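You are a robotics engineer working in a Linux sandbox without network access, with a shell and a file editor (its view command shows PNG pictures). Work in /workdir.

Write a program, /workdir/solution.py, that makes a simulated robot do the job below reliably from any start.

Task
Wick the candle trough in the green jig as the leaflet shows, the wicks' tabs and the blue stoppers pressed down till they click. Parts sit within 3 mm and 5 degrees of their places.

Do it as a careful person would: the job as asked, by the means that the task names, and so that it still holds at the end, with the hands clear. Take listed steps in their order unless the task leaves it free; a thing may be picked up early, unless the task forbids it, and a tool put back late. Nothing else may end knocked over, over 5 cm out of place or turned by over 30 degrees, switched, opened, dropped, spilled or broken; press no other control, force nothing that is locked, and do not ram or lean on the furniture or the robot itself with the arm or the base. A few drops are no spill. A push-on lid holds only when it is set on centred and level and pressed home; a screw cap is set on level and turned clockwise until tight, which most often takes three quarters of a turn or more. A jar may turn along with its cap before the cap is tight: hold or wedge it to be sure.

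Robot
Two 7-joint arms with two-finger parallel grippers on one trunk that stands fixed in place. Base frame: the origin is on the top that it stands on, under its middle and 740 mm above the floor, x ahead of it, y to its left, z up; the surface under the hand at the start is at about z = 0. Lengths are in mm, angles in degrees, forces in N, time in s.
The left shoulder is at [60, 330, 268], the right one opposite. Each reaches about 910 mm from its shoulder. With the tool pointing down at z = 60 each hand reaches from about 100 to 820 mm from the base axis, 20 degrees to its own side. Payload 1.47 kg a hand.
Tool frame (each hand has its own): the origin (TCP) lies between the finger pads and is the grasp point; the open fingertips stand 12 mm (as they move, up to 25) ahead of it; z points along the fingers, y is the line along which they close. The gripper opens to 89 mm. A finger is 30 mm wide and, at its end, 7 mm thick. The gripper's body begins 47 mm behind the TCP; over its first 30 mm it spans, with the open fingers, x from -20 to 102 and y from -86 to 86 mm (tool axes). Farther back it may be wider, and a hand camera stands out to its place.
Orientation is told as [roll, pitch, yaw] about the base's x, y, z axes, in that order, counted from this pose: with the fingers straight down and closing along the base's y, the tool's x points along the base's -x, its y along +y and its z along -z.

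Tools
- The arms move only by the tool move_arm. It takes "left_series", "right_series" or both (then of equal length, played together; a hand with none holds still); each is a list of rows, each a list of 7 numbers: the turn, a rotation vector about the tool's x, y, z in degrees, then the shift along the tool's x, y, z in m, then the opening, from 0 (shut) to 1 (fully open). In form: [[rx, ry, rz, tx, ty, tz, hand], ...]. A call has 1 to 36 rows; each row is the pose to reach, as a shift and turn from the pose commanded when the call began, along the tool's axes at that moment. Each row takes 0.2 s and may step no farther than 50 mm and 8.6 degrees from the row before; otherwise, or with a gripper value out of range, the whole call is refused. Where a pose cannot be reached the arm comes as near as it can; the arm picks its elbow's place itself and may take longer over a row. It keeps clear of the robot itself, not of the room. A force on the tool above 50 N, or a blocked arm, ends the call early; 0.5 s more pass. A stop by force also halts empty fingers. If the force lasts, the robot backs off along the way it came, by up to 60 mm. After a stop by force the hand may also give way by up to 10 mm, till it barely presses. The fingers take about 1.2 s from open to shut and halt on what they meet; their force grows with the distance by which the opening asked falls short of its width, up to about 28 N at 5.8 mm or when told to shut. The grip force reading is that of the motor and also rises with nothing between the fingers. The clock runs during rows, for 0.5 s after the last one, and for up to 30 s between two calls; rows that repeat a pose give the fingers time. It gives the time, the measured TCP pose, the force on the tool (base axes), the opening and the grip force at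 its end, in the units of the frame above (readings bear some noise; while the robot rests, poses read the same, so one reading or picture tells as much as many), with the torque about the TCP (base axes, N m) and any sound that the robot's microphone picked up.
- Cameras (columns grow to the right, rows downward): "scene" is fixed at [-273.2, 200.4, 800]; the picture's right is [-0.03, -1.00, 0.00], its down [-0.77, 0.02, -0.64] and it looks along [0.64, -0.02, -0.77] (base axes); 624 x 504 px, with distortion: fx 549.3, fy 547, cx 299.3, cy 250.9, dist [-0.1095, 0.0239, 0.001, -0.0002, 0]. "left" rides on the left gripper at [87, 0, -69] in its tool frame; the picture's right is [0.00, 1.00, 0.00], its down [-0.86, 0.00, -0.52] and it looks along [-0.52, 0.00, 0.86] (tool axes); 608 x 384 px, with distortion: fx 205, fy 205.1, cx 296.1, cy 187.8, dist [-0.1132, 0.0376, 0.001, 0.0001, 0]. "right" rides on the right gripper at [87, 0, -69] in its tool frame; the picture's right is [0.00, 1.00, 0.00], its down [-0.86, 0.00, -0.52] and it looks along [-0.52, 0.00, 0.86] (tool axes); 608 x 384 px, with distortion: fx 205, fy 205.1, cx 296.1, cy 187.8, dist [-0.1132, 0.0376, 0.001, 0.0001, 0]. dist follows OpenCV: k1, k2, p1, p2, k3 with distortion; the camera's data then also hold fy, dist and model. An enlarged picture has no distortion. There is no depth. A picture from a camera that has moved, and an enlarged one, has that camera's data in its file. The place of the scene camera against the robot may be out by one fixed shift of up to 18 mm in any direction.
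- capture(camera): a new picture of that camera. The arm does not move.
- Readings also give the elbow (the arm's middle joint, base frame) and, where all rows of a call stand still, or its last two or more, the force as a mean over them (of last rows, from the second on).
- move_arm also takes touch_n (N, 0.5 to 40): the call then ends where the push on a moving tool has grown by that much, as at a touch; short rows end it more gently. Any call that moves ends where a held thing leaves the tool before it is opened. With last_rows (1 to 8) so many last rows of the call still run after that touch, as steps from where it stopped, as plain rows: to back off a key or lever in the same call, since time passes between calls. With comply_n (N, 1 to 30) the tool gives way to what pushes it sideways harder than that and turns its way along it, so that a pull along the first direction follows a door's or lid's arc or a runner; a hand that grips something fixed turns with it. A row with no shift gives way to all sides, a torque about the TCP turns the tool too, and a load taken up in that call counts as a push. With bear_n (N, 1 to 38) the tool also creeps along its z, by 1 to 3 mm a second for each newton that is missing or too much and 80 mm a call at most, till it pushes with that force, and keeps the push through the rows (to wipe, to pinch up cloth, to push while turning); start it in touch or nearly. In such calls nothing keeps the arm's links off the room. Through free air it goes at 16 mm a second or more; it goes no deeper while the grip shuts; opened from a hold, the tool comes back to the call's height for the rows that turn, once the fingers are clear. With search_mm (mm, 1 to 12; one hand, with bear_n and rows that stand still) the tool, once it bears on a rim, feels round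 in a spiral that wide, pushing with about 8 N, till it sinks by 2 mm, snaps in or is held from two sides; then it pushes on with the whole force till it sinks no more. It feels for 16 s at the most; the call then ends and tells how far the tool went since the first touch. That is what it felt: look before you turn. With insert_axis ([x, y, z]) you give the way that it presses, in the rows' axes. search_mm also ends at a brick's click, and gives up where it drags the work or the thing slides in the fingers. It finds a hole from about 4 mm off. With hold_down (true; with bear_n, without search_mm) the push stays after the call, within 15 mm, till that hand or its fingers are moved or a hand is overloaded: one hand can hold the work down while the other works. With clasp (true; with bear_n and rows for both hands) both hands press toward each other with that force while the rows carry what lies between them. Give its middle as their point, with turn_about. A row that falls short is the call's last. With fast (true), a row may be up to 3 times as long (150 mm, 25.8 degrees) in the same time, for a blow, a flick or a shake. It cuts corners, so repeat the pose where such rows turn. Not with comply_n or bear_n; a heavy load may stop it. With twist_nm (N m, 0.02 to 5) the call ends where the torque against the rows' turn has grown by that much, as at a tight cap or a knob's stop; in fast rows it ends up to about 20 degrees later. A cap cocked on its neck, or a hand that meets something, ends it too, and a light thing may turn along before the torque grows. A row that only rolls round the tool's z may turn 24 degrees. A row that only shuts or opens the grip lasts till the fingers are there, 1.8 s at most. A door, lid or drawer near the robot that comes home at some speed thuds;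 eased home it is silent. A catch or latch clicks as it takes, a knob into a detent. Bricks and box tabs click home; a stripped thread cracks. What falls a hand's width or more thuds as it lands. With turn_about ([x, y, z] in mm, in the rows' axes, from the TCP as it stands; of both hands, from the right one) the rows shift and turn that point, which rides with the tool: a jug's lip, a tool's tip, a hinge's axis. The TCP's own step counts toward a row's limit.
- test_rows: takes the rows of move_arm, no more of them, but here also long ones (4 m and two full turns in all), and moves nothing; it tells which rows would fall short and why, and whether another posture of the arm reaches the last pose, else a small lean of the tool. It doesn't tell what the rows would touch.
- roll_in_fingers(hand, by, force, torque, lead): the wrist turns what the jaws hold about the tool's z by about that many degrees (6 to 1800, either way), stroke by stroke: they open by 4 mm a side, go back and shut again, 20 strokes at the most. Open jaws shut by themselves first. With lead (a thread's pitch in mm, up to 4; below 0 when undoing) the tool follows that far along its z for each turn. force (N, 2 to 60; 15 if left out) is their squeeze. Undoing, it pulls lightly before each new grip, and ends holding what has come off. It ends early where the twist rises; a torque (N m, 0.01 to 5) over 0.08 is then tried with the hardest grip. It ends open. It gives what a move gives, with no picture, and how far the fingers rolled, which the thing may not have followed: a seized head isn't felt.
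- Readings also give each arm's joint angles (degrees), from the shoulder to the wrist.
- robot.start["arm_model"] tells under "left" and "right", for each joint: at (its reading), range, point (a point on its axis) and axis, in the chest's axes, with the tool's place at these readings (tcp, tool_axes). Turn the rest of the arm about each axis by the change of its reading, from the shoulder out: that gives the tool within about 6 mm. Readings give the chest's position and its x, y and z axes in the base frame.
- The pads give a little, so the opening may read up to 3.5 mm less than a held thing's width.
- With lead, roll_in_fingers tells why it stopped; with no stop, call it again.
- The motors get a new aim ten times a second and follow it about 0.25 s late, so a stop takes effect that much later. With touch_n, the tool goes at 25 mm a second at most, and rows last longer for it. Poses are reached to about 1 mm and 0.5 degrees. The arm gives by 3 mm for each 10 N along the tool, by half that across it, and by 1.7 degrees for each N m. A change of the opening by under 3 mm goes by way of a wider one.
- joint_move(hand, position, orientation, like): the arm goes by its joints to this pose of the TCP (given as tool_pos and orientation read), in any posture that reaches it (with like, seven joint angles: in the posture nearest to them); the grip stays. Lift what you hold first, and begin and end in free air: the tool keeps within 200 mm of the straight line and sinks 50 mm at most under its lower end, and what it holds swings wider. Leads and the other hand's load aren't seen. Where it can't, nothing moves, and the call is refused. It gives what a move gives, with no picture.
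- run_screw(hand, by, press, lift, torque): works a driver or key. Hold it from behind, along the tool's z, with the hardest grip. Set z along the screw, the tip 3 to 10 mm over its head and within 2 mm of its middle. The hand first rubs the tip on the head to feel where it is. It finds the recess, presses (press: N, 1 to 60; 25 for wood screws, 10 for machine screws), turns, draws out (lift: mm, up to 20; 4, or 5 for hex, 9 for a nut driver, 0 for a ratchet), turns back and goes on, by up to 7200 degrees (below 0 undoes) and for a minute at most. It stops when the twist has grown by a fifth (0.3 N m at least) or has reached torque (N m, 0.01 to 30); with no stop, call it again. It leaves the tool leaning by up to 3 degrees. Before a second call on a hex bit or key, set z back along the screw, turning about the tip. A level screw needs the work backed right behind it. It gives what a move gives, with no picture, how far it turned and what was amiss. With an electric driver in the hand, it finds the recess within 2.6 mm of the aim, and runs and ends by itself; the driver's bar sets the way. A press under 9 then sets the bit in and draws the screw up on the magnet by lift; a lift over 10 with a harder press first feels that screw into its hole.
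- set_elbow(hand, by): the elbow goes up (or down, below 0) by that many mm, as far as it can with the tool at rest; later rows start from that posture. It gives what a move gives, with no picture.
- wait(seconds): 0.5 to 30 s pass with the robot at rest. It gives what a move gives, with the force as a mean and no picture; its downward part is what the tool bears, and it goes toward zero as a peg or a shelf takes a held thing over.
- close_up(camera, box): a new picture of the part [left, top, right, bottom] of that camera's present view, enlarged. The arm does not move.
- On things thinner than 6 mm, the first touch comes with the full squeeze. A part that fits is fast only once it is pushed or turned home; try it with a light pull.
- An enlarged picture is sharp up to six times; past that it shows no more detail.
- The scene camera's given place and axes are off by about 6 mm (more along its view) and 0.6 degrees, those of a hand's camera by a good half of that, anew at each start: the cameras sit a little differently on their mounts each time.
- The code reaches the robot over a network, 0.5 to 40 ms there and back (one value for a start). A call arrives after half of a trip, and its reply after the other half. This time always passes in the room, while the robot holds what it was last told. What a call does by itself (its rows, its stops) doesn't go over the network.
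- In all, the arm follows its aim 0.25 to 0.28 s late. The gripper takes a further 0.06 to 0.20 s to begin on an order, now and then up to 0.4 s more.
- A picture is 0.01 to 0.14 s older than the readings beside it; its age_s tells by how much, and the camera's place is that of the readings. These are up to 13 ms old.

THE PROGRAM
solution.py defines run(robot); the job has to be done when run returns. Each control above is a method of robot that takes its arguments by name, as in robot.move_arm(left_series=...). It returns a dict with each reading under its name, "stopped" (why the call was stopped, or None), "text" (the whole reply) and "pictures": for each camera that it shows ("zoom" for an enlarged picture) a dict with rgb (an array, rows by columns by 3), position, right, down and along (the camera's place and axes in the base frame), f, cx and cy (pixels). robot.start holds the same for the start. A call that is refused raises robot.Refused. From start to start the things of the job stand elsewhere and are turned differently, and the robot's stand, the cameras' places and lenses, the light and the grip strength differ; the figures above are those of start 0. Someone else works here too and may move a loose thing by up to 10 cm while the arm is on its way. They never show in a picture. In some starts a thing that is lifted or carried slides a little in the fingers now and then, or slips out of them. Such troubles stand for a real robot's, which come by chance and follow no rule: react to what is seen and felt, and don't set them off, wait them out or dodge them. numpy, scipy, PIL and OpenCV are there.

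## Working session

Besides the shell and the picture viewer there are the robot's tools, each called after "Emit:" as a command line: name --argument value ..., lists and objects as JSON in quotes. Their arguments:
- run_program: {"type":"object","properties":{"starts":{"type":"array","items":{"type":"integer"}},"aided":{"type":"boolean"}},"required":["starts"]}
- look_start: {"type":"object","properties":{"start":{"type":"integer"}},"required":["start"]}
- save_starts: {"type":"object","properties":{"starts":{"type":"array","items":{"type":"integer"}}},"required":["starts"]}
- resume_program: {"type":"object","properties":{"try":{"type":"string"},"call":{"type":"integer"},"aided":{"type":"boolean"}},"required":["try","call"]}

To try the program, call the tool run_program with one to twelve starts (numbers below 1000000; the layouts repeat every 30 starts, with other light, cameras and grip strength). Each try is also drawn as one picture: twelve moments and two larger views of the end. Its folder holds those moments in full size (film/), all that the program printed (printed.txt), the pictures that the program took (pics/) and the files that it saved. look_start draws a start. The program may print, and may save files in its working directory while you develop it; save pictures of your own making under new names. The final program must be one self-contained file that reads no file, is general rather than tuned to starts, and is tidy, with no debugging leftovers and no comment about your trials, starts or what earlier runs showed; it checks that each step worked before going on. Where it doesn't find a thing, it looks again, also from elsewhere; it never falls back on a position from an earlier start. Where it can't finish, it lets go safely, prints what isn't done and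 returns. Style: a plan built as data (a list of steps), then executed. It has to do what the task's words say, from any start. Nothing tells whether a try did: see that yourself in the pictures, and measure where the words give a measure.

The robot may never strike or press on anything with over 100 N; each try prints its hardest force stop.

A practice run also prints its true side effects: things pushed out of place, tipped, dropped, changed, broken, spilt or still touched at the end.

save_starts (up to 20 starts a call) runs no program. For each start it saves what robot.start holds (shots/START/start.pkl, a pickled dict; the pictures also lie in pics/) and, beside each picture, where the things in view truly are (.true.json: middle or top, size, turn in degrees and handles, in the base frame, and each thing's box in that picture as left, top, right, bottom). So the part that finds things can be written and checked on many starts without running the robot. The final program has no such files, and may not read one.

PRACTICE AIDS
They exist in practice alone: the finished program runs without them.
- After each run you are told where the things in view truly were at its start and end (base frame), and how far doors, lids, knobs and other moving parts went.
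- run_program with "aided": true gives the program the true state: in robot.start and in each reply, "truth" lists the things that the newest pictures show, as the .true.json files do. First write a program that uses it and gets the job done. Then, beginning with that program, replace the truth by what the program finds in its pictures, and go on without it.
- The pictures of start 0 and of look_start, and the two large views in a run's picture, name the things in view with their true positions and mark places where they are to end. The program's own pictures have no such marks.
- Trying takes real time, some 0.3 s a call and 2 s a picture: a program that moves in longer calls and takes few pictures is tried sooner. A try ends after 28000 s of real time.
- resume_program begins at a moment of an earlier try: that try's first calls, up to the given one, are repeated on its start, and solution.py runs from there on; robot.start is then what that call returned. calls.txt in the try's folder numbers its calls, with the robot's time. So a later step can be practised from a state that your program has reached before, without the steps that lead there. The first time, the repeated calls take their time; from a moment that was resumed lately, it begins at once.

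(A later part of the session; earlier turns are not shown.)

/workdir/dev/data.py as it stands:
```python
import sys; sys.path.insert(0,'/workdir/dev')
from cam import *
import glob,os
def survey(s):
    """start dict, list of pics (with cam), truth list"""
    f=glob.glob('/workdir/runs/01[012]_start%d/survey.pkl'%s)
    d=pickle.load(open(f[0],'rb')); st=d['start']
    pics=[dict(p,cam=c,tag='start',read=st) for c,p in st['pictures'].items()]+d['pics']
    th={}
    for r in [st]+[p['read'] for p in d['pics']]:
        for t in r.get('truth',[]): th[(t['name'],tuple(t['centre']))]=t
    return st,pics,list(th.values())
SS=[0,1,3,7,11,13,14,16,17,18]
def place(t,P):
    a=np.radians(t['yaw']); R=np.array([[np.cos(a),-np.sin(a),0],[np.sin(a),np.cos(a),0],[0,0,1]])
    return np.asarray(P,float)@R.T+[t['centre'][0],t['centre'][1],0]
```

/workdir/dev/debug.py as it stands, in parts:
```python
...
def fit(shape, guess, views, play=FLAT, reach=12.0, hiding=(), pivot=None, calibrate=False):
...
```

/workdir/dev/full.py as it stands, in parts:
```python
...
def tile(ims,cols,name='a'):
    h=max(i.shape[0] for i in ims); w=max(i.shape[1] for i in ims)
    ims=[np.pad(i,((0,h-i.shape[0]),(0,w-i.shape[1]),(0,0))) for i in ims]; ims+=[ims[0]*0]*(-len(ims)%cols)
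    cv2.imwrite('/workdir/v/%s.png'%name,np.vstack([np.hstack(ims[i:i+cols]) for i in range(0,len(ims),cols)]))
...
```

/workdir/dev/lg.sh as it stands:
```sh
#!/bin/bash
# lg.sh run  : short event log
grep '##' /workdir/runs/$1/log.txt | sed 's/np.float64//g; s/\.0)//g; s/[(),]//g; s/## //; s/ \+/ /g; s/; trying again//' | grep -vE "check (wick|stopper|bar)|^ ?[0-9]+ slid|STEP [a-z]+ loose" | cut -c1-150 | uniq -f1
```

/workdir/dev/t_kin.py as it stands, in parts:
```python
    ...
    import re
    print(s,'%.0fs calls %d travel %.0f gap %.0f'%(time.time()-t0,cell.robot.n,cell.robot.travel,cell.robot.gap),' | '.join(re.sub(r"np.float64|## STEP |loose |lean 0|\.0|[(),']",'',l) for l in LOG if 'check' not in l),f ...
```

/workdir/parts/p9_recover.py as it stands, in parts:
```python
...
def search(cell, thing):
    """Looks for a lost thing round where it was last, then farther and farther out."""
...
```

Emit:
run_program --starts '[98,94,64,95,65,96,66,97,67,101,71,102]' --aided true

```text
start 98: the program ran to its end; ended at 2908 s after 1950 calls; force stops 0; side effects: none; picture: runs/042_start98/film.png
truly, at the start (base frame, mm): candle trough middle [633.0, 340.0, 23.0], turned -111.0 degrees; centring bar middle [475.0, 478.0, 16.0], turned -123.0 degrees; trough wick middle [205.0, -33.0, 51.0], turned -165.0 degrees; wick stopper middle [139.0, 170.0, 18.0], turned -161.0 degrees; trough wick middle [162.0, -45.0, 51.0], turned -165.0 degrees; wick stopper middle [96.0, 157.0, 18.0], turned -161.0 degrees; trough wick middle [118.0, -56.0, 51.0], turned -165.0 degrees; wick stopper middle [53.0, 144.0, 18.0], turned -161.0 degrees; leaflet middle [621.0, 57.0, 133.0], turned -134.0 degrees; stopper holder middle [96.0, 157.0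, 7.0], turned -163.0 degrees
truly, at the end (base frame, mm): candle trough middle [316.0, 214.0, 44.0], turned -135.0 degrees; centring bar middle [327.0, 203.0, 67.0], turned -135.0 degrees; trough wick middle [327.0, 203.0, 69.0], turned -139.0 degrees; wick stopper middle [330.0, 200.0, 76.0], turned -138.0 degrees; trough wick middle [365.0, 242.0, 69.0], turned -160.0 degrees; wick stopper middle [341.0, 164.0, 21.0], turned -46.0 degrees; trough wick middle [289.0, 166.0, 69.0], turned 124.0 degrees; wick stopper middle [368.0, 240.0, 75.0], turned -162.0 degrees; bar rest middle [464.0, 484.0, 6.0], turned -123.0 degrees
DROPPED wick; trying again
DROPPED stopper; trying again
the stopper left the fingers; trying again
a wick is not in its place; trying again
no hand can take the wick and seat it; trying again
the wick is not where it was; trying again
the fingers met something on the way to the wick; trying again
no hand can take the wick and seat it; trying again
no hand can take the wick and seat it; trying again
the fingers met something on the way to the wick; trying again
no hand can take the wick and seat it; trying again
no hand can take the wick and seat it; trying again
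no hand can take the wick and seat it; trying again
no hand can take the wick and seat it; trying again
the wick left the fingers; trying again
Stopped, as the wick is nowhere to be seen. Not done: wick
real time 2672

start 94: the program ran to its end; ended at 786 s after 554 calls; force stops 0; side effects: none; picture: runs/042_start94/film.png
truly, at the start (base frame, mm): candle trough middle [556.0, 303.0, 23.0], turned -110.0 degrees; centring bar middle [336.0, 450.0, 16.0], turned -121.0 degrees; trough wick middle [246.0, 45.0, 51.0], turned -159.0 degrees; wick stopper middle [123.0, 202.0, 18.0], turned -104.0 degrees; trough wick middle [204.0, 29.0, 51.0], turned -159.0 degrees; wick stopper middle [111.0, 159.0, 18.0], turned -104.0 degrees; trough wick middle [162.0, 13.0, 51.0], turned -159.0 degrees; wick stopper middle [99.0, 116.0, 18.0], turned -104.0 degrees; leaflet middle [520.0, -28.0, 133.0], turned -143.0 degrees; bar rest middle [325.0, 457.0, 6.0], turned -121.0 degrees; wick holder middle [204.0, 29.0, 7.0], turned -159.0 degrees
truly, at the end (base frame, mm): candle trough middle [327.0, 202.0, 35.0], turned -135.0 degrees; centring bar middle [327.0, 203.0, 62.0], turned -135.0 degrees; trough wick middle [327.0, 202.0, 62.0], turned -165.0 degrees; wick stopper middle [289.0, 164.0, 70.0], turned -134.0 degrees; trough wick middle [289.0, 163.0, 62.0], turned -139.0 degrees; wick stopper middle [327.0, 203.0, 70.0], turned -154.0 degrees; trough wick middle [366.0, 242.0, 62.0], turned -109.0 degrees; wick stopper middle [366.0, 242.0, 70.0], turned -140.0 degrees; wick holder middle [203.0, 28.0, 7.0], turned -159.0 degrees; stopper holder middle [111.0, 159.0, 7.0], turned -106.0 degrees; leaflet middle [520.0, -28.0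, 133.0], turned -143.0 degrees; bar rest middle [325.0, 457.0, 6.0], turned -121.0 degrees
DROPPED wick; trying again
DROPPED stopper; trying again
The trough is wicked.
real time 899

start 64: the program ran to its end; ended at 851 s after 575 calls; force stops 0; side effects: none; picture: runs/042_start64/film.png
truly, at the start (base frame, mm): candle trough middle [556.0, 303.0, 23.0], turned -110.0 degrees; centring bar middle [336.0, 450.0, 16.0], turned -121.0 degrees; trough wick middle [246.0, 45.0, 51.0], turned -159.0 degrees; wick stopper middle [123.0, 202.0, 18.0], turned -104.0 degrees; trough wick middle [204.0, 29.0, 51.0], turned -159.0 degrees; wick stopper middle [111.0, 159.0, 18.0], turned -104.0 degrees; trough wick middle [162.0, 13.0, 51.0], turned -159.0 degrees; wick stopper middle [99.0, 116.0, 18.0], turned -104.0 degrees; leaflet middle [520.0, -28.0, 133.0], turned -143.0 degrees; bar rest middle [325.0, 457.0, 6.0], turned -121.0 degrees
truly, at the end (base frame, mm): candle trough middle [328.0, 204.0, 35.0], turned -135.0 degrees; centring bar middle [328.0, 203.0, 62.0], turned -135.0 degrees; trough wick middle [328.0, 204.0, 62.0], turned -165.0 degrees; wick stopper middle [328.0, 203.0, 70.0], turned -132.0 degrees; trough wick middle [289.0, 164.0, 62.0], turned 137.0 degrees; wick stopper middle [289.0, 164.0, 70.0], turned 33.0 degrees; trough wick middle [367.0, 243.0, 62.0], turned -105.0 degrees; wick stopper middle [367.0, 242.0, 70.0], turned -143.0 degrees; wick holder middle [204.0, 29.0, 7.0], turned -159.0 degrees; stopper holder middle [111.0, 159.0, 7.0], turned -106.0 degrees; bar rest middle [325.0, 457.0, 6.0], turned -121.0 degrees; leaflet middle [520.0, -28.0, 133.0], turned -143.0 degrees
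DROPPED wick; trying again
DROPPED stopper; trying again
the stopper left the fingers; trying again
The trough is wicked.
real time 941

start 95: the program ran to its end; ended at 730 s after 521 calls; force stops 0; side effects: none; picture: runs/042_start95/film.png
truly, at the start (base frame, mm): candle trough middle [606.0, 388.0, 23.0], turned -150.0 degrees; centring bar middle [354.0, 448.0, 16.0], turned -136.0 degrees; trough wick middle [255.0, 25.0, 51.0], turned -124.0 degrees; wick stopper middle [148.0, 216.0, 18.0], turned -112.0 degrees; trough wick middle [231.0, -12.0, 51.0], turned -124.0 degrees; wick stopper middle [130.0, 175.0, 18.0], turned -112.0 degrees; trough wick middle [206.0, -50.0, 51.0], turned -124.0 degrees; wick stopper middle [112.0, 134.0, 18.0], turned -112.0 degrees; leaflet middle [610.0, 29.0, 133.0], turned -132.0 degrees; bar rest middle [345.0, 458.0, 6.0], turned -136.0 degrees; wick holder middle [231.0, -12.0, 7.0], turned -124.0 degrees; stopper holder middle [130.0, 175.0, 7.0], turned -114.0 degrees
truly, at the end (base frame, mm): candle trough middle [328.0, 203.0, 35.0], turned -135.0 degrees; centring bar middle [328.0, 203.0, 62.0], turned -135.0 degrees; trough wick middle [328.0, 203.0, 62.0], turned -134.0 degrees; wick stopper middle [289.0, 164.0, 70.0], turned 39.0 degrees; trough wick middle [367.0, 242.0, 62.0], turned -135.0 degrees; wick stopper middle [328.0, 203.0, 70.0], turned -127.0 degrees; trough wick middle [289.0, 164.0, 62.0], turned 137.0 degrees; wick stopper middle [367.0, 242.0, 70.0], turned -143.0 degrees; stopper holder middle [129.0, 175.0, 7.0], turned -114.0 degrees; wick holder middle [230.0, -12.0, 7.0], turned -123.0 degrees; bar rest middle [345.0, 457.0, 6.0], turned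 -136.0 degrees; leaflet middle [610.0, 29.0, 133.0], turned -132.0 degrees
DROPPED wick; trying again
DROPPED stopper; trying again
a stopper does not go down; trying again
The trough is wicked.
real time 763

start 65: the program ran to its end; ended at 737 s after 522 calls; force stops 0; side effects: none; picture: runs/042_start65/film.png
truly, at the start (base frame, mm): candle trough middle [606.0, 388.0, 23.0], turned -150.0 degrees; centring bar middle [354.0, 448.0, 16.0], turned -136.0 degrees; trough wick middle [255.0, 25.0, 51.0], turned -124.0 degrees; wick stopper middle [148.0, 216.0, 18.0], turned -112.0 degrees; trough wick middle [231.0, -12.0, 51.0], turned -124.0 degrees; wick stopper middle [130.0, 175.0, 18.0], turned -112.0 degrees; trough wick middle [206.0, -50.0, 51.0], turned -124.0 degrees; wick stopper middle [112.0, 134.0, 18.0], turned -112.0 degrees; bar rest middle [345.0, 458.0, 6.0], turned -136.0 degrees; leaflet middle [610.0, 29.0, 133.0], turned -132.0 degrees; wick holder middle [231.0, -12.0, 7.0], turned -124.0 degrees
truly, at the end (base frame, mm): candle trough middle [327.0, 203.0, 35.0], turned -135.0 degrees; centring bar middle [327.0, 203.0, 62.0], turned -135.0 degrees; trough wick middle [288.0, 164.0, 62.0], turned 56.0 degrees; wick stopper middle [288.0, 164.0, 70.0], turned 83.0 degrees; trough wick middle [327.0, 203.0, 62.0], turned -105.0 degrees; wick stopper middle [327.0, 203.0, 70.0], turned -140.0 degrees; trough wick middle [366.0, 242.0, 62.0], turned -75.0 degrees; wick stopper middle [366.0, 242.0, 70.0], turned -35.0 degrees; stopper holder middle [130.0, 174.0, 7.0], turned -114.0 degrees; wick holder middle [230.0, -12.0, 7.0], turned -124.0 degrees; leaflet middle [610.0, 29.0, 133.0],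 turned -132.0 degrees; bar rest middle [345.0, 458.0, 6.0], turned -136.0 degrees
DROPPED wick; trying again
DROPPED stopper; trying again
The trough is wicked.
real time 831

start 96: the program ran to its end; ended at 858 s after 587 calls; force stops 0; side effects: none; picture: runs/042_start96/film.png
truly, at the start (base frame, mm): candle trough middle [590.0, 341.0, 23.0], turned -115.0 degrees; centring bar middle [378.0, 487.0, 16.0], turned -103.0 degrees; trough wick middle [214.0, 41.0, 51.0], turned -114.0 degrees; wick stopper middle [151.0, 177.0, 18.0], turned -164.0 degrees; trough wick middle [195.0, -1.0, 51.0], turned -114.0 degrees; trough wick middle [177.0, -42.0, 51.0], turned -114.0 degrees; leaflet middle [491.0, -43.0, 133.0], turned -147.0 degrees; bar rest middle [365.0, 490.0, 6.0], turned -103.0 degrees; wick holder middle [195.0, -1.0, 7.0], turned -114.0 degrees
truly, at the end (base frame, mm): candle trough middle [328.0, 203.0, 35.0], turned -135.0 degrees; centring bar middle [327.0, 202.0, 62.0], turned -135.0 degrees; trough wick middle [289.0, 164.0, 62.0], turned 8.0 degrees; wick stopper middle [327.0, 202.0, 70.0], turned -175.0 degrees; trough wick middle [328.0, 203.0, 62.0], turned -75.0 degrees; wick stopper middle [288.0, 164.0, 70.0], turned -17.0 degrees; trough wick middle [366.0, 242.0, 62.0], turned -45.0 degrees; wick stopper middle [366.0, 241.0, 70.0], turned 170.0 degrees; leaflet middle [491.0, -43.0, 133.0], turned -147.0 degrees; stopper holder middle [107.0, 165.0, 7.0], turned -165.0 degrees; wick holder middle [195.0, 1.0, 7.0], turned -114.0 degrees; bar rest middle [365.0, 490.0, 6.0], turned -103.0 degrees
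DROPPED wick; trying again
DROPPED stopper; trying again
The trough is wicked.
real time 990

start 66: the program ran to its end; ended at 717 s after 508 calls; force stops 0; side effects: none; picture: runs/042_start66/film.png
truly, at the start (base frame, mm): candle trough middle [590.0, 341.0, 23.0], turned -115.0 degrees; centring bar middle [378.0, 487.0, 16.0], turned -103.0 degrees; trough wick middle [214.0, 41.0, 51.0], turned -114.0 degrees; wick stopper middle [151.0, 177.0, 18.0], turned -164.0 degrees; trough wick middle [195.0, -1.0, 51.0], turned -114.0 degrees; wick stopper middle [107.0, 166.0, 18.0], turned -164.0 degrees; trough wick middle [177.0, -42.0, 51.0], turned -114.0 degrees; wick stopper middle [64.0, 155.0, 18.0], turned -164.0 degrees; leaflet middle [488.0, -34.0, 133.0], turned -146.0 degrees; bar rest middle [365.0, 490.0, 6.0], turned -103.0 degrees; wick holder middle [195.0, -1.0, 7.0], turned -114.0 degrees
truly, at the end (base frame, mm): candle trough middle [327.0, 203.0, 35.0], turned -135.0 degrees; centring bar middle [327.0, 203.0, 62.0], turned -135.0 degrees; trough wick middle [289.0, 163.0, 62.0], turned 178.0 degrees; wick stopper middle [327.0, 203.0, 70.0], turned 133.0 degrees; trough wick middle [327.0, 203.0, 62.0], turned -75.0 degrees; wick stopper middle [289.0, 164.0, 70.0], turned 81.0 degrees; trough wick middle [366.0, 242.0, 62.0], turned -45.0 degrees; wick stopper middle [366.0, 242.0, 70.0], turned -158.0 degrees; leaflet middle [488.0, -34.0, 133.0], turned -146.0 degrees; stopper holder middle [107.0, 165.0, 7.0], turned -165.0 degrees; wick holder middle [195.0, 0.0, 7.0], turned -114.0 degrees; bar rest middle [365.0, 490.0, 6.0], turned -103.0 degrees
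DROPPED wick; trying again
DROPPED stopper; trying again
The trough is wicked.
real time 844

start 97: the program ran to its end; ended at 873 s after 581 calls; force stops 0; side effects: none; picture: runs/042_start97/film.png
truly, at the start (base frame, mm): candle trough middle [431.0, 208.0, 23.0], turned -134.0 degrees; centring bar middle [256.0, 272.0, 16.0], turned -144.0 degrees; trough wick middle [111.0, -140.0, 51.0], turned -171.0 degrees; wick stopper middle [-65.0, -82.0, 18.0], turned -135.0 degrees; trough wick middle [66.0, -148.0, 51.0], turned -171.0 degrees; wick stopper middle [-99.0, -113.0, 18.0], turned -135.0 degrees; trough wick middle [22.0, -155.0, 51.0], turned -171.0 degrees; wick stopper middle [-132.0, -143.0, 18.0], turned -135.0 degrees; leaflet middle [429.0, -55.0, 133.0], turned -133.0 degrees; bar rest middle [248.0, 282.0, 6.0], turned -144.0 degrees
truly, at the end (base frame, mm): candle trough middle [186.0, 62.0, 35.0], turned -135.0 degrees; centring bar middle [186.0, 62.0, 62.0], turned -135.0 degrees; trough wick middle [186.0, 62.0, 62.0], turned -165.0 degrees; wick stopper middle [147.0, 23.0, 70.0], turned 113.0 degrees; trough wick middle [147.0, 23.0, 62.0], turned 165.0 degrees; wick stopper middle [186.0, 62.0, 70.0], turned 177.0 degrees; trough wick middle [225.0, 101.0, 62.0], turned -135.0 degrees; wick stopper middle [225.0, 101.0, 70.0], turned -176.0 degrees; leaflet middle [429.0, -55.0, 133.0], turned -133.0 degrees; wick holder middle [66.0, -147.0, 7.0], turned -170.0 degrees; bar rest middle [248.0, 282.0, 6.0], turned -144.0 degrees; stopper holder middle [-98.0, -113.0, 7.0], turned -137.0 degrees
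DROPPED wick; trying again
DROPPED stopper; trying again
The trough is wicked.
real time 1068

start 67: the program ran to its end; ended at 1028 s after 705 calls; force stops 0; side effects: none; picture: runs/042_start67/film.png
truly, at the start (base frame, mm): candle trough middle [431.0, 208.0, 23.0], turned -134.0 degrees; centring bar middle [256.0, 272.0, 16.0], turned -144.0 degrees; trough wick middle [111.0, -140.0, 51.0], turned -171.0 degrees; wick stopper middle [-65.0, -82.0, 18.0], turned -135.0 degrees; trough wick middle [66.0, -148.0, 51.0], turned -171.0 degrees; wick stopper middle [-99.0, -113.0, 18.0], turned -135.0 degrees; trough wick middle [22.0, -155.0, 51.0], turned -171.0 degrees; wick stopper middle [-132.0, -143.0, 18.0], turned -135.0 degrees; leaflet middle [429.0, -57.0, 133.0], turned -133.0 degrees; bar rest middle [248.0, 282.0, 6.0], turned -144.0 degrees
truly, at the end (base frame, mm): candle trough middle [186.0, 61.0, 35.0], turned -135.0 degrees; centring bar middle [186.0, 61.0, 62.0], turned -135.0 degrees; trough wick middle [147.0, 22.0, 62.0], turned -158.0 degrees; wick stopper middle [155.0, 5.0, 67.0], turned -116.0 degrees; trough wick middle [186.0, 61.0, 62.0], turned -135.0 degrees; wick stopper middle [186.0, 61.0, 70.0], turned 166.0 degrees; trough wick middle [225.0, 100.0, 62.0], turned -105.0 degrees; wick stopper middle [225.0, 100.0, 70.0], turned 136.0 degrees; leaflet middle [429.0, -57.0, 133.0], turned -133.0 degrees; wick holder middle [66.0, -142.0, 7.0], turned -173.0 degrees; bar rest middle [248.0, 282.0, 6.0], turned -144.0 degrees; stopper holder middle [-98.0, -113.0, 7.0], turned -137.0 degrees
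the trough left the fingers; trying again
DROPPED wick; trying again
DROPPED stopper; trying again
Not seen in place: stopper
real time 1166

start 101: the program ran to its end; ended at 773 s after 563 calls; force stops 0; side effects: none; picture: runs/042_start101/film.png
truly, at the start (base frame, mm): candle trough middle [537.0, 310.0, 23.0], turned -146.0 degrees; centring bar middle [353.0, 418.0, 16.0], turned -142.0 degrees; trough wick middle [237.0, -48.0, 51.0], turned -131.0 degrees; wick stopper middle [169.0, 131.0, 18.0], turned -99.0 degrees; trough wick middle [207.0, -81.0, 51.0], turned -131.0 degrees; wick stopper middle [160.0, 87.0, 18.0], turned -99.0 degrees; trough wick middle [177.0, -115.0, 51.0], turned -131.0 degrees; wick stopper middle [151.0, 43.0, 18.0], turned -99.0 degrees; bar rest middle [344.0, 428.0, 6.0], turned -142.0 degrees; leaflet middle [593.0, 56.0, 133.0], turned -137.0 degrees; wick holder middle [207.0, -81.0, 7.0], turned -131.0 degrees; stopper holder middle [160.0, 87.0, 7.0], turned -102.0 degrees
truly, at the end (base frame, mm): candle trough middle [327.0, 203.0, 35.0], turned -135.0 degrees; centring bar middle [327.0, 203.0, 62.0], turned -135.0 degrees; trough wick middle [288.0, 164.0, 62.0], turned -135.0 degrees; wick stopper middle [288.0, 164.0, 70.0], turned -134.0 degrees; trough wick middle [327.0, 203.0, 62.0], turned -135.0 degrees; wick stopper middle [327.0, 203.0, 70.0], turned -165.0 degrees; trough wick middle [366.0, 241.0, 62.0], turned -75.0 degrees; wick stopper middle [366.0, 241.0, 70.0], turned -102.0 degrees; stopper holder middle [160.0, 87.0, 7.0], turned -102.0 degrees; leaflet middle [593.0, 56.0, 133.0], turned -137.0 degrees; bar rest middle [344.0, 428.0, 6.0], turned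 -142.0 degrees; wick holder middle [207.0, -82.0, 7.0], turned -131.0 degrees
DROPPED wick; trying again
the wick left the fingers; trying again
DROPPED stopper; trying again
The trough is wicked.
real time 837

start 71: the program ran to its end; ended at 959 s after 696 calls; force stops 0; side effects: none; picture: runs/042_start71/film.png
truly, at the start (base frame, mm): candle trough middle [537.0, 310.0, 23.0], turned -146.0 degrees; centring bar middle [353.0, 418.0, 16.0], turned -142.0 degrees; trough wick middle [237.0, -48.0, 51.0], turned -131.0 degrees; wick stopper middle [169.0, 131.0, 18.0], turned -99.0 degrees; trough wick middle [207.0, -81.0, 51.0], turned -131.0 degrees; wick stopper middle [160.0, 87.0, 18.0], turned -99.0 degrees; trough wick middle [177.0, -115.0, 51.0], turned -131.0 degrees; wick stopper middle [151.0, 43.0, 18.0], turned -99.0 degrees; leaflet middle [593.0, 56.0, 133.0], turned -137.0 degrees; bar rest middle [344.0, 428.0, 6.0], turned -142.0 degrees; wick holder middle [207.0, -81.0, 7.0], turned -131.0 degrees; stopper holder middle [160.0, 87.0, 7.0], turned -102.0 degrees
truly, at the end (base frame, mm): candle trough middle [327.0, 202.0, 35.0], turned -135.0 degrees; centring bar middle [327.0, 202.0, 62.0], turned -135.0 degrees; trough wick middle [288.0, 164.0, 62.0], turned -114.0 degrees; wick stopper middle [327.0, 202.0, 70.0], turned -63.0 degrees; trough wick middle [327.0, 202.0, 62.0], turned -87.0 degrees; wick stopper middle [288.0, 163.0, 70.0], turned 93.0 degrees; trough wick middle [366.0, 241.0, 62.0], turned -75.0 degrees; wick stopper middle [366.0, 241.0, 70.0], turned -37.0 degrees; stopper holder middle [156.0, 85.0, 7.0], turned -102.0 degrees; leaflet middle [593.0, 56.0, 133.0],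 turned -137.0 degrees; bar rest middle [344.0, 428.0, 6.0], turned -142.0 degrees; wick holder middle [207.0, -81.0, 7.0], turned -131.0 degrees
the trough is not where it was; trying again
DROPPED wick; trying again
the wick left the fingers; trying again
the wick left the fingers; trying again
DROPPED stopper; trying again
The trough is wicked.
real time 1028

start 102: the program ran to its end; ended at 835 s after 582 calls; force stops 0; side effects: none; picture: runs/042_start102/film.png
truly, at the start (base frame, mm): candle trough middle [539.0, 353.0, 23.0], turned -132.0 degrees; centring bar middle [456.0, 510.0, 16.0], turned -143.0 degrees; trough wick middle [255.0, -95.0, 51.0], turned -164.0 degrees; wick stopper middle [68.0, 162.0, 18.0], turned -164.0 degrees; trough wick middle [212.0, -107.0, 51.0], turned -164.0 degrees; wick stopper middle [25.0, 151.0, 18.0], turned -164.0 degrees; trough wick middle [168.0, -120.0, 51.0], turned -164.0 degrees; wick stopper middle [-19.0, 140.0, 18.0], turned -164.0 degrees; leaflet middle [564.0, 102.0, 133.0], turned -128.0 degrees; wick holder middle [212.0, -107.0, 7.0], turned -164.0 degrees; bar rest middle [449.0, 520.0, 6.0], turned -143.0 degrees
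truly, at the end (base frame, mm): candle trough middle [327.0, 203.0, 35.0], turned -135.0 degrees; centring bar middle [327.0, 203.0, 62.0], turned -135.0 degrees; trough wick middle [289.0, 164.0, 62.0], turned -144.0 degrees; wick stopper middle [327.0, 203.0, 70.0], turned 148.0 degrees; trough wick middle [327.0, 203.0, 62.0], turned -135.0 degrees; wick stopper middle [288.0, 164.0, 70.0], turned -36.0 degrees; trough wick middle [366.0, 242.0, 62.0], turned -105.0 degrees; wick stopper middle [366.0, 242.0, 70.0], turned -80.0 degrees; leaflet middle [564.0, 102.0, 133.0], turned -128.0 degrees; stopper holder middle [25.0, 151.0, 7.0], turned -166.0 degrees; wick holder middle [211.0, -107.0, 7.0], turned -164.0 degrees
DROPPED wick; trying again
DROPPED stopper; trying again
the stopper left the fingers; trying again
the fingers did not close on the stopper; trying again
The trough is wicked.
real time 920
```

```bash
cd /workdir && n=$(grep -n "a wick is not in its place" runs/042_start98/log.txt | head -1 | cut -d: -f1); sed -n "$((n-78)),$((n+1))p" runs/042_start98/log.txt | sed 's/np.float64//g; s/move_ //; s/ \+/ /g' | cut -c1-130
```

```text
 917 fit104 stopper q0.46 [-0.38 -1.63 -4.87] y-0.4 l13.7 d [-0.38 -1.63 1.13] 
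 917 fit105 stopper q0.37 [ 0.33 -1.42 -5.25] y0.3 l13.4 d [ 0.33 -1.42 0.75] 
 918 fit106 stopper q0.37 [ 0.39 1.11 -5.75] y-0.3 l13.7 d [0.39 1.11 0.25] 
 918 fit107 stopper q0.62 [ 0.89 0.19 -7.37] y-0.0 l1.4 d [ 0.89 0.19 -1.37] 
 918 fit108 stopper q0.45 [ 2.52 0.53 -7.15] y-0.9 l14.5 d [ 2.52 0.53 -1.15] 
 919 fit109 stopper q0.36 [ 0.44 1.28 -4.63] y0.8 l13.9 d [0.44 1.28 1.37] 
 919 fit110 stopper q0.38 [ 0.75 1.39 -6.57] y-0.0 l2.8 d [ 0.75 1.39 -0.57] 
 919 fit111 stopper q0.37 [ 1.52 1.51 -6.3 ] y0.0 l5.1 d [ 1.52 1.51 -0.3 ] 
 920 fit112 stopper q0.47 [-0.44 -2.44 -4.48] y-1.2 l22.9 d [-0.44 -2.44 1.52] 
 920 fit113 stopper q0.38 [ 0.33 -1.52 -3.93] y-2.1 l22.1 d [ 0.33 -1.52 2.07] 
 920 ## stray stopper True fallen [305.69 0.94 7.82] lean 93 truth [306.0, 1.0, 7.0]
 922 ## STEP stopper fallen (0, 'right', (-9.0), (0.0), (-5.0), (1.0)) lean 0 n 12 open 27
 929 570 r t818 [306.0, 18.9, 116.7] [ 0 -12 90] F [-0.4, 0.3, -0.6] w 26.9 n1 
 931 571 joint r t821 [312.9, 11.9, 117.1] [ -6 -8 180] F [-1.0, 0.3, 0.3] w 26.9 q [ 67 2 -18 135 14 45 40] dq 10 
 933 572 joint r t824 [311.8, 5.2, 124.3] [-18 1 -91] F [-0.3, 0.1, -0.2] w 26.9 q [ 46 7 1 126 16 60 -53] dq 2 
 935 573 joint r t826 [307.7, 1.4, 145.4] [ 0 30 0] F [0.2, 0.5, -0.4] w 26.9 q [ 31 12 12 116 18 75 -145] dq 1 
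 937 fit114 stopper q0.86 [ 0.18 -0.26 0. ] y-179.7 l92.9 d [ 0.18 -0.26 0. ] 
 939 577 r t830 [307.3, 0.7, 54.6] [ 0 30 0] F [-0.1, 0.6, 0.0] w 26.9 n8 
 941 578 r t833 [307.8, 0.9, 29.6] [ 0 30 0] F [0.2, 0.1, -0.3] w 26.9 n14 touch 4 
 943 579 r t835 [307.8, 0.9, 29.6] [ 0 30 0] F [0.6, 0.3, 0.3] w 13.8 n1 
 946 580 r t837 [307.9, 1.6, 128.5] [ 0 30 0] F [0.2, 0.0, 1.3] w 13.8 n8 
 950 581 joint r t839 [287.0, 78.6, 128.5] [ -47 4 -112] F [0.2, -0.1, -0.8] w 13.8 q [ 33 20 10 115 42 71 -51] dq 0 
 954 582 joint r t842 [304.0, 148.5, 133.1] [ 0 -63 134] F [0.6, 0.3, 0.2] w 13.8 q [ 36 27 6 113 67 70 44] dq 2 
 957 fit115 stopper q0.76 [-6.44 0.3 3.85] y-179.7 l1.9 d [-0.59 0.32 0.63] 
 957 fit116 tip q0.84 [289.07 164.46 106.95] y135.1 l0.0 d [ 0.53 0.51 -0.05] 
 959 586 r t845 [304.3, 148.3, 117.5] [ 0 -61 135] F [-0.5, 0.8, -1.0] w 13.8 n5 touch 8 
 960 587 r t846 [304.3, 148.4, 117.6] [ 0 -61 135] F [1.8, 1.1, -0.6] w 13.8 n1 
 961 588 r t847 [304.3, 148.4, 117.6] [ 0 -61 135] F [-1.1, -0.8, 0.9] w 13.8 n1 
 962 589 r t848 [304.1, 148.4, 116.6] [ 0 -61 135] F [0.4, 0.2, 1.5] w 13.8 n1 
 963 ## POP at call 590
 963 590 r t848 [305.5, 148.4, 115.3] [ 0 -61 135] F [-0.4, -0.5, -0.3] w 13.8 n1 heard: pop
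 964 591 r t849 [305.4, 148.4, 115.2] [ 0 -61 135] F [-0.1, 0.1, -0.7] w 23.9 n1 
 965 592 r t851 [304.7, 149.1, 133.9] [ 0 -61 135] F [-0.2, 0.7, 0.6] w 23.9 n5 
 966 593 r t852 [304.8, 149.1, 134.0] [ 0 -61 135] F [1.1, 0.7, -0.4] w 14.2 n1 
 969 594 joint r t853 [303.7, 148.9, 163.5] [ 0 -61 134] F [0.8, -0.2, 0.4] w 14.2 q [ 36 22 6 113 65 70 49] dq 0 
 970 595 joint r t854 [273.8, 136.0, 136.5] [ -4 -31 168] F [0.5, 0.7, -0.1] w 14.2 q [ 48 20 6 109 31 64 50] dq 1 
 972 596 joint r t856 [289.1, 164.5, 165.0] [ 0 0 -165] F [-0.8, 0.2, -0.4] w 14.2 q [ 60 18 5 105 -2 57 51] dq 2 
 979 598 r t862 [289.5, 164.8, 111.6] [ 0 0 -165] F [-0.5, -0.4, -0.2] w 14.2 n28 touch 4 
 981 599 r t863 [288.6, 163.6, 111.3] [ 0 0 -165] F [-0.1, -0.4, -0.9] w 14.2 n2 
 983 600 r t864 [288.7, 164.2, 109.7] [ 0 0 -165] F [0.4, 0.2, -0.4] w 14.2 n2 
 984 601 r t864 [288.8, 164.2, 109.0] [ 0 0 -165] F [0.6, 0.9, -0.5] w 14.2 n2 
 985 602 r t865 [288.7, 164.1, 106.9] [ 0 0 -165] F [-0.1, 0.3, -0.2] w 14.2 n2 
 986 603 r t866 [289.9, 165.1, 105.9] [ 0 0 -165] F [-0.7, 0.1, -0.8] w 14.2 n2 
 987 604 r t867 [289.9, 165.3, 105.5] [ 0 0 -165] F [-0.2, 0.3, 1.3] w 14.2 n2 
 989 605 r t868 [289.9, 165.4, 105.4] [ 0 0 -165] F [-0.9, -1.9, 4.1] w 14.2 n2 
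 990 606 r t869 [289.2, 165.2, 104.8] [ 0 0 -165] F [0.5, -0.1, 4.3] w 14.2 n2 
 991 607 r t870 [288.3, 165.7, 104.2] [ 0 0 -165] F [-1.7, -1.1, 5.5] w 14.2 n2 
 993 608 r t871 [288.0, 165.8, 103.7] [ 0 0 -165] F [-2.2, -1.2, 6.3] w 14.2 n2 
 994 609 r t872 [288.3, 165.8, 103.4] [ 0 0 -165] F [-2.4, -0.4, 6.3] w 14.2 n2 
 995 610 r t873 [288.5, 165.8, 103.3] [ 0 0 -165] F [-3.1, -0.3, 7.9] w 14.2 n2 
 997 611 r t874 [288.3, 166.3, 102.5] [ 0 0 -165] F [-1.3, -1.1, 9.8] w 14.2 n2 
 999 612 r t875 [288.5, 166.3, 102.2] [ 0 0 -165] F [-2.3, -1.6, 11.2] w 14.2 n2 
1000 613 r t876 [289.0, 166.3, 101.1] [ 0 0 -165] F [-1.2, -2.2, 12.1] w 14.2 n2 
1007 ## POP at call 614
1007 614 r t882 [288.8, 164.8, 165.5] [ 0 0 -165] F [-0.4, -0.6, -0.1] w 14.2 n31 heard: pop
1008 615 r t883 [288.9, 164.8, 165.4] [ 0 0 -165] F [-0.1, 0.2, -0.3] w 14.2 n1 
1010 616 joint r t884 [288.1, 163.7, 164.3] [ 0 0 -165] F [-0.4, 0.1, 0.4] w 14.2 q [ 60 18 6 105 -2 57 52] dq 3 
1014 618 r t888 [287.9, 163.7, 136.6] [ 0 0 -165] F [-0.1, 0.0, -0.2] w 14.2 n16 touch 4 
1019 619 r t889 [288.2, 163.6, 135.4] [ 0 0 -165] F [0.1, -0.2, -0.5] w 14.2 n1 
1020 620 r t890 [289.0, 163.5, 134.2] [ 0 0 -165] F [0.2, 0.8, -0.8] w 14.2 n1 
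1021 621 r t890 [288.1, 163.4, 133.2] [ 0 0 -165] F [0.3, 0.2, -0.5] w 14.2 n1 
1022 622 r t891 [288.1, 163.5, 131.9] [ 0 0 -165] F [-0.4, -0.1, 0.4] w 14.2 n1 
1023 623 r t892 [288.1, 163.5, 132.0] [ 0 0 -165] F [0.1, -0.6, -0.8] w 14.2 n1 
1024 624 r t892 [289.0, 164.4, 130.9] [ 0 0 -165] F [0.0, -0.6, -0.8] w 14.2 n1 
1025 625 r t893 [288.9, 164.3, 130.9] [ 0 0 -165] F [-0.2, -0.3, -0.5] w 14.2 n1 
1025 626 r t894 [288.5, 164.1, 130.0] [ 0 0 -165] F [-0.3, 0.1, 0.1] w 14.2 n1 
1026 627 r t894 [289.0, 163.5, 128.3] [ 0 0 -165] F [-0.9, -1.1, 0.9] w 14.2 n1 
1027 628 r t895 [289.1, 163.4, 127.5] [ 0 0 -165] F [0.5, -0.4, 0.1] w 14.2 n1 
1028 629 r t896 [288.9, 164.7, 126.3] [ 0 0 -165] F [-0.2, -0.4, -1.0] w 14.2 n1 
1029 630 r t897 [289.0, 164.7, 126.5] [ 0 0 -165] F [-0.1, -0.3, -0.3] w 14.2 n1 
1030 631 r t897 [287.9, 164.4, 125.4] [ 0 0 -165] F [0.6, 0.2, -1.0] w 14.2 n1 
1031 632 r t898 [287.8, 164.4, 124.3] [ 0 0 -165] F [-0.4, 0.3, -0.2] w 14.2 n1 
1031 633 r t899 [289.0, 164.5, 122.9] [ 0 0 -165] F [0.7, -1.0, 0.8] w 14.2 n1 
1032 634 r t900 [287.8, 164.5, 122.4] [ 0 0 -165] F [-0.5, -0.4, -0.1] w 14.2 n1 
1033 635 r t900 [287.9, 164.3, 120.9] [ 0 0 -165] F [-0.1, 0.3, 0.3] w 14.2 n1 
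1034 636 r t901 [287.9, 164.3, 121.0] [ 0 0 -165] F [0.1, 0.0, -0.4] w 14.2 n1 
1035 637 r t902 [288.0, 164.3, 120.1] [ 0 0 -165] F [0.4, 0.2, 0.5] w 14.2 n1 
1041 638 r t907 [288.2, 163.9, 164.3] [ 0 0 -165] F [0.1, -0.5, -0.1] w 14.2 n23 
1041 ## a wick is not in its place; trying again
1043 639 r t908 [288.3, 163.9, 164.2] [ 0 0 -165] F [0.3, 0.4, -0.3] w 34.1 n1 
```

```bash
cd /workdir && dev/lg.sh 042_start67 | tail -22; grep -n "heard\|## STEP\|tip q" runs/042_start67/log.txt | tail -32 | sed 's/np.float64//g; s/move_ //; s/ \+/ /g' | cut -c1-130
```

```text
 0 mode 0.0 SEED=8 _pick = pick; _DROP = {} def pick
 91 the trough left the fingers
 108 look_round h062 [431.29 207.82 0. ] 110 4
 309 DROPPED wick
 328 look_round h220 [ 117.65 -138.05 0. ] 110 4
 347 look_round h233 [ 62.97 -153.16 10. ] 65.0 4
 349 stray wick True fallen [ 63.5 -152.91 16.6 ] lean 90 truth [63.0 -153.0 15.0]
 357 STEP wick fallen 0 'left' -6 0 -8 11 lean 0 n 32 open 24
 695 POP at call 380
 818 DROPPED stopper
 841 look_round h472 [-59.83 -80.53 0. ] 110 4
 864 look_round h487 [-72.6 -82.15 10. ] 26.0 4
 870 stray stopper True fallen [-71.22 -81.59 21.67] lean 90 truth [-71.0 -82.0 21.0]
 872 STEP stopper fallen 0 'left' -6 -0 -8 2 lean 0 n 12 open 27
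 958 POP at call 533
1005 POP at call 569
1019 POP at call 580
1073 POP at call 631
1095 POP at call 647
1166 Not seen in place: stopper
1166 real time 1166
85: 200 ## STEP wick loose (0, 'left', (0.0), (0.0), (-10.0), (11.0)) lean 0 n 12 open 24
110: 249 160 l t228 [224.7, 100.0, 107.2] [ 0 0 105] F [1.3, -0.5, 4.0] w 2.3 n2 heard: snap stops so far: 1
113: 251 ## STEP wick loose (0, 'left', (0.0), (0.0), (-10.0), (11.0)) lean 0 n 12 open 24
133: 287 188 l t264 [186.4, 60.7, 108.0] [ 0 0 75] F [-1.2, -0.4, 1.3] w 2.5 n2 heard: snap stops so far: 1
136: 290 ## STEP wick loose (0, 'left', (0.0), (0.0), (-10.0), (11.0)) lean 0 n 12 open 24
167: 357 ## STEP wick fallen (0, 'left', (-6.0), (0.0), (-8.0), (11.0)) lean 0 n 32 open 24
191: 456 ## STEP wick loose (0, 'left', (-3.0), (0.0), (-10.0), (12.0)) lean 0 n 12 open 24
214: 493 286 l t435 [146.9, 23.3, 108.4] [ 0 -14 135] F [-1.0, 1.8, 3.6] w 2.5 n2 heard: snap stops so far: 1
217: 496 ## STEP bar loose (0, 'right', (0.0), (0.0), (-10.0), (3.0)) lean 0 n 2 open 46
256: 585 ## STEP stopper loose (0, 'right', (0.0), (0.0), (-10.0), (3.0)) lean 0 n 12 open 27
279: 675 fit044 tip q0.76 [225.37 99.43 107.02] y-134.9 l0.0 d [ 0.6 -0.96 0.02] 
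295: 695 380 r t582 [224.8, 99.3, 105.1] [ 0 0 -135] F [0.9, -0.4, 1.2] w 8.5 n2 heard: pop stops so far: 1
296: 697 381 r t584 [224.8, 99.9, 104.2] [ 0 0 -135] F [-2.3, -0.5, 3.6] w 8.5 n2 heard: snap stops so far: 1
306: 711 392 r t600 [225.1, 100.3, 131.3] [ 0 0 -135] F [-0.9, 0.4, 1.8] w 0.0 n1 heard: snap stops so far: 1
308: 715 ## STEP stopper loose (0, 'right', (0.0), (0.0), (-10.0), (3.0)) lean 0 n 12 open 27
328: 758 fit049 tip q0.82 [186.67 61.12 107.04] y-104.9 l0.0 d [ 0.74 -0.32 0.04] 
346: 781 437 r t663 [187.3, 60.9, 104.0] [ 0 0 -105] F [0.7, -1.1, 5.2] w 8.3 n2 heard: snap stops so far: 1
348: 787 ## STEP stopper loose (0, 'right', (-3.0), (0.0), (-10.0), (4.0)) lean 0 n 12 open 27
401: 872 ## STEP stopper fallen (0, 'left', (-6.0), (-0.0), (-8.0), (2.0)) lean 0 n 12 open 27
424: 927 fit075 tip q0.73 [147.42 21.91 106.52] y105.1 l0.0 d [ 0.32 -0.59 -0.48] 
439: 948 fit077 tip q0.74 [147.36 22.02 106.46] y105.1 l0.0 d [ 0.26 -0.48 -0.54] 
447: 958 533 l t808 [153.0, 1.5, 143.9] [ 0 -36 105] F [0.5, -0.3, 1.0] w 14.2 n5 heard: pop stops so far: 1
449: 961 fit079 tip q0.71 [147.59 21.53 105.95] y105.1 l0.0 d [ 0.49 -0.97 -1.05] 
483:1005 569 l t851 [147.8, 21.5, 166.0] [ 0 0 105] F [-0.2, 0.2, -0.5] w 8.1 n31 heard: pop stops so far: 1
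492:1015 579 l t861 [146.8, 22.2, 131.7] [ 0 0 105] F [-0.5, -0.5, 1.1] w 0.0 n1 heard: snap stops so far: 1
494:1019 580 l t865 [147.4, 22.8, 164.7] [ 0 0 105] F [-0.4, -0.6, 0.3] w 0.0 n18 heard: pop stops so far: 1
504:1027 591 l t876 [147.4, 22.3, 131.5] [ 0 0 105] F [-0.9, 0.6, 0.8] w 0.0 n1 heard: snap stops so far: 1
527:1054 616 l t906 [224.9, 100.2, 131.6] [ 0 0 105] F [-0.8, 0.8, 2.4] w 0.0 n1 heard: snap stops so far: 1
542:1073 631 l t928 [186.4, 60.8, 103.8] [ 0 0 105] F [-2.1, 2.1, 9.7] w 7.9 n2 heard: pop stops so far: 1
558:1095 647 l t952 [146.7, 22.9, 164.7] [ 0 0 105] F [0.0, -0.5, 0.1] w 0.1 n19 heard: pop stops so far: 1
566:1104 656 l t961 [146.8, 22.2, 131.8] [ 0 0 105] F [0.2, 0.4, 0.5] w 0.1 n1 heard: snap stops so far: 1
589:1133 681 l t991 [224.2, 100.1, 131.4] [ 0 0 105] F [1.4, 0.4, 1.7] w 0.1 n1 heard: snap stops so far: 1
```

```bash
cd /workdir && sed -n '423,486p' runs/042_start67/log.txt | sed 's/np.float64//g; s/move_ //; s/ \+/ /g; s/stops so far: 1//' | cut -c1-110; cat > /tmp/a.py <<'E'
exec(open('/workdir/dev/full.py').read())
R='runs/042_start67'
ims=[cv2.imread(R+'/f%03d_0.jpg'%n) for n in (74,75,78,79)]
import re
L=[l for l in open(R+'/log.txt') if ' fit' in l][-1]; n=int(re.search(r'fit(\d+)',L)[1])
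ims+=[cv2.imread(R+'/f%03d_%d.jpg'%(n,k)) for k in (0,1)]
tile([cv2.resize(i,None,fx=.8,fy=.8) for i in ims],3)
E
python /tmp/a.py
```

```text
 927 ## slid? stopper [-0.54 -0.28 1.72] q0.87
 927 fit075 tip q0.73 [147.42 21.91 106.52] y105.1 l0.0 d [ 0.32 -0.59 -0.48] 
 929 512 l t790 [153.3, 2.6, 126.9] [ 0 -36 105] F [0.1, -0.2, -0.6] w 14.2 n6 touch 8 
 930 513 l t791 [152.2, 1.5, 126.6] [ 0 -36 105] F [0.1, 0.0, -0.7] w 14.2 n1 
 931 514 l t792 [153.3, 2.6, 126.6] [ 0 -36 105] F [0.0, 0.5, 0.5] w 14.2 n1 
 932 515 l t792 [153.3, 1.3, 126.8] [ 0 -36 105] F [0.2, -0.3, -1.4] w 14.2 n1 
 932 516 l t793 [153.3, 1.4, 126.7] [ 0 -36 105] F [0.9, 0.6, -0.3] w 14.2 n1 
 933 517 l t794 [153.1, 2.7, 126.6] [ 0 -36 105] F [0.5, 0.2, -0.8] w 14.2 n1 
 934 518 l t794 [153.2, 1.7, 126.5] [ 0 -36 105] F [0.2, 0.4, -0.3] w 14.2 n1 
 935 519 l t795 [153.1, 1.7, 126.4] [ 0 -36 105] F [-0.2, -0.4, 1.2] w 14.2 n1 
 936 520 l t796 [153.3, 1.3, 126.0] [ 0 -36 105] F [0.3, 0.3, 2.2] w 14.2 n1 
 937 521 l t796 [153.3, 0.9, 125.9] [ 0 -37 105] F [-0.5, 2.2, 3.7] w 14.2 n1 
 938 522 l t797 [153.3, 1.1, 125.9] [ 0 -36 105] F [-0.5, 2.4, 3.5] w 14.2 n1 
 939 523 l t798 [153.3, 1.0, 125.8] [ 0 -37 105] F [-0.9, 1.4, 6.1] w 14.2 n1 
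 941 524 l t799 [153.2, 1.0, 144.4] [ 0 -36 105] F [-0.5, -0.3, 0.7] w 14.2 n5 
 948 fit076 stopper q0.91 [-10.38 -0.27 0.59] y179.9 l0.1 d [-0.3 0. -0.03] 
 948 fit077 tip q0.74 [147.36 22.02 106.46] y105.1 l0.0 d [ 0.26 -0.48 -0.54] 
 951 527 l t803 [153.2, 1.0, 127.4] [ 0 -36 105] F [-1.2, 0.7, -0.4] w 14.2 n6 touch 8 
 952 528 l t804 [153.2, 2.0, 127.0] [ 0 -36 105] F [-0.2, -0.1, 0.7] w 14.2 n1 
 953 529 l t804 [153.3, 1.8, 126.2] [ 0 -36 105] F [0.0, -0.3, 0.3] w 14.2 n1 
 954 530 l t805 [153.3, 1.8, 125.8] [ 0 -36 105] F [0.5, 0.4, 2.6] w 14.2 n1 
 955 531 l t806 [153.3, 1.8, 125.8] [ 0 -36 105] F [-0.8, 0.2, 2.7] w 14.2 n1 
 956 532 l t806 [153.3, 1.7, 125.7] [ 0 -36 105] F [0.6, 2.0, 5.6] w 14.2 n1 
 958 ## POP at call 533
 958 533 l t808 [153.0, 1.5, 143.9] [ 0 -36 105] F [0.5, -0.3, 1.0] w 14.2 n5 heard: pop 
 961 fit078 stopper q0.91 [-10.61 -0.28 0.57] y179.9 l0.2 d [-0.23 -0.01 -0.02] 
 961 fit079 tip q0.71 [147.59 21.53 105.95] y105.1 l0.0 d [ 0.49 -0.97 -1.05] 
 964 536 l t812 [154.2, -0.0, 127.3] [ 0 -36 105] F [0.1, -0.5, 0.8] w 14.2 n6 touch 8 
 965 537 l t812 [153.1, -1.1, 127.6] [ 0 -36 105] F [0.3, -0.6, 0.2] w 14.2 n1 
 966 538 l t813 [153.0, -0.2, 127.2] [ 0 -36 105] F [0.3, 0.5, 0.1] w 14.2 n1 
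 966 539 l t814 [154.3, -0.2, 127.3] [ 0 -36 105] F [-0.2, -0.7, 0.2] w 14.2 n1 
 967 540 l t814 [153.0, -0.1, 128.3] [ 0 -36 105] F [0.1, -0.2, -0.8] w 14.2 n1 
 969 541 l t815 [154.1, -1.2, 127.0] [ 0 -36 105] F [-1.0, 0.4, 0.5] w 14.2 n1 
 970 542 l t816 [153.0, 0.1, 128.1] [ 0 -36 105] F [-0.7, 1.1, 0.5] w 14.2 n1 
 971 543 l t816 [154.0, -0.2, 128.2] [ 0 -36 105] F [1.1, 0.2, 0.6] w 14.2 n1 
 971 544 l t817 [154.1, 0.0, 127.1] [ 0 -36 105] F [-0.6, -0.6, 0.6] w 14.2 n1 
 972 545 l t818 [155.3, 0.1, 126.0] [ 0 -36 105] F [0.5, 0.6, 0.2] w 14.2 n1 
 973 546 l t819 [155.2, 0.1, 126.1] [ 0 -36 105] F [-0.2, 0.5, 0.5] w 14.2 n1 
 974 547 l t819 [155.1, 0.1, 124.9] [ 0 -36 105] F [0.4, 0.1, 0.3] w 14.2 n1 
 976 548 l t820 [154.9, 0.2, 123.7] [ 0 -36 105] F [0.1, 0.5, -0.4] w 14.2 n1 
 977 549 l t821 [154.9, 0.2, 123.6] [ 0 -36 105] F [-1.0, -0.1, -0.5] w 23.9 n1 
 978 550 l t822 [155.0, 0.1, 144.5] [ 0 -36 105] F [0.6, 0.3, -0.2] w 23.9 n5 
 979 551 l t824 [155.0, 0.1, 144.5] [ 0 -36 105] F [0.6, 0.5, -0.5] w 8.4 n1 
 980 552 joint l t825 [147.0, 22.2, 164.6] [ 0 0 105] F [-0.2, 0.5, 0.3] w 7.7 q [ 75 -25 -1 152 0 53 0] dq 1 
 984 554 l t832 [147.4, 21.6, 111.8] [ 0 0 105] F [-0.5, -0.1, 0.5] w 8.3 n28 touch 4 
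 985 555 l t832 [147.5, 20.8, 110.9] [ 0 0 105] F [-0.3, 0.7, 0.0] w 8.3 n2 
 986 556 l t833 [147.6, 21.1, 110.4] [ 0 0 105] F [-0.4, 1.5, 1.1] w 8.3 n2 
 987 557 l t834 [147.4, 22.2, 108.3] [ 0 0 105] F [0.2, 0.1, 0.4] w 8.3 n2 
 987 558 l t835 [147.3, 22.6, 107.0] [ 0 0 105] F [0.5, 0.2, 0.1] w 8.3 n2 
 988 559 l t836 [147.4, 22.6, 105.7] [ 0 0 105] F [0.4, -0.4, -0.4] w 8.3 n2 
 989 560 l t837 [147.3, 22.0, 104.5] [ 0 0 105] F [-0.5, 0.5, -0.1] w 8.3 n2 
 990 561 l t838 [147.5, 22.0, 103.6] [ 0 0 105] F [0.4, -0.8, 0.3] w 8.3 n2 
 990 562 l t839 [147.6, 21.9, 103.0] [ 0 0 105] F [-0.3, -0.2, 1.1] w 8.3 n2 
 991 563 l t840 [147.3, 21.4, 102.2] [ 0 0 105] F [-1.1, 0.5, 4.5] w 8.3 n2 
 993 564 l t841 [147.4, 21.0, 102.0] [ 0 0 105] F [0.3, 1.1, 4.1] w 9.1 n2 
 994 565 l t842 [147.6, 20.6, 101.9] [ 0 0 105] F [-1.0, 0.0, 6.2] w 9.1 n2 
 996 566 l t842 [147.8, 20.4, 101.7] [ 0 0 105] F [-1.1, 1.8, 8.9] w 9.1 n2 
 997 567 l t843 [147.8, 20.1, 101.4] [ 0 0 105] F [1.0, 2.9, 10.1] w 9.1 n2 
 999 568 l t844 [148.0, 19.8, 101.2] [ 0 0 105] F [-1.7, 2.4, 13.0] w 9.1 n2 
1005 ## POP at call 569
1005 569 l t851 [147.8, 21.5, 166.0] [ 0 0 105] F [-0.2, 0.2, -0.5] w 8.1 n31 heard: pop 
1005 570 l t852 [147.8, 21.5, 165.9] [ 0 0 105] F [-0.2, -0.2, 0.3] w 0.0 n1 
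1006 571 joint l t853 [146.8, 22.4, 164.7] [ 0 0 105] F [-0.4, -0.1, 0.4] w 0.0 q [ 74 -25 0 152 0 53 -1] dq 0
1010 573 l t857 [146.6, 22.4, 136.0] [ 0 0 105] F [0.1, 0.5, -0.3] w 0.0 n16 touch 4 
```

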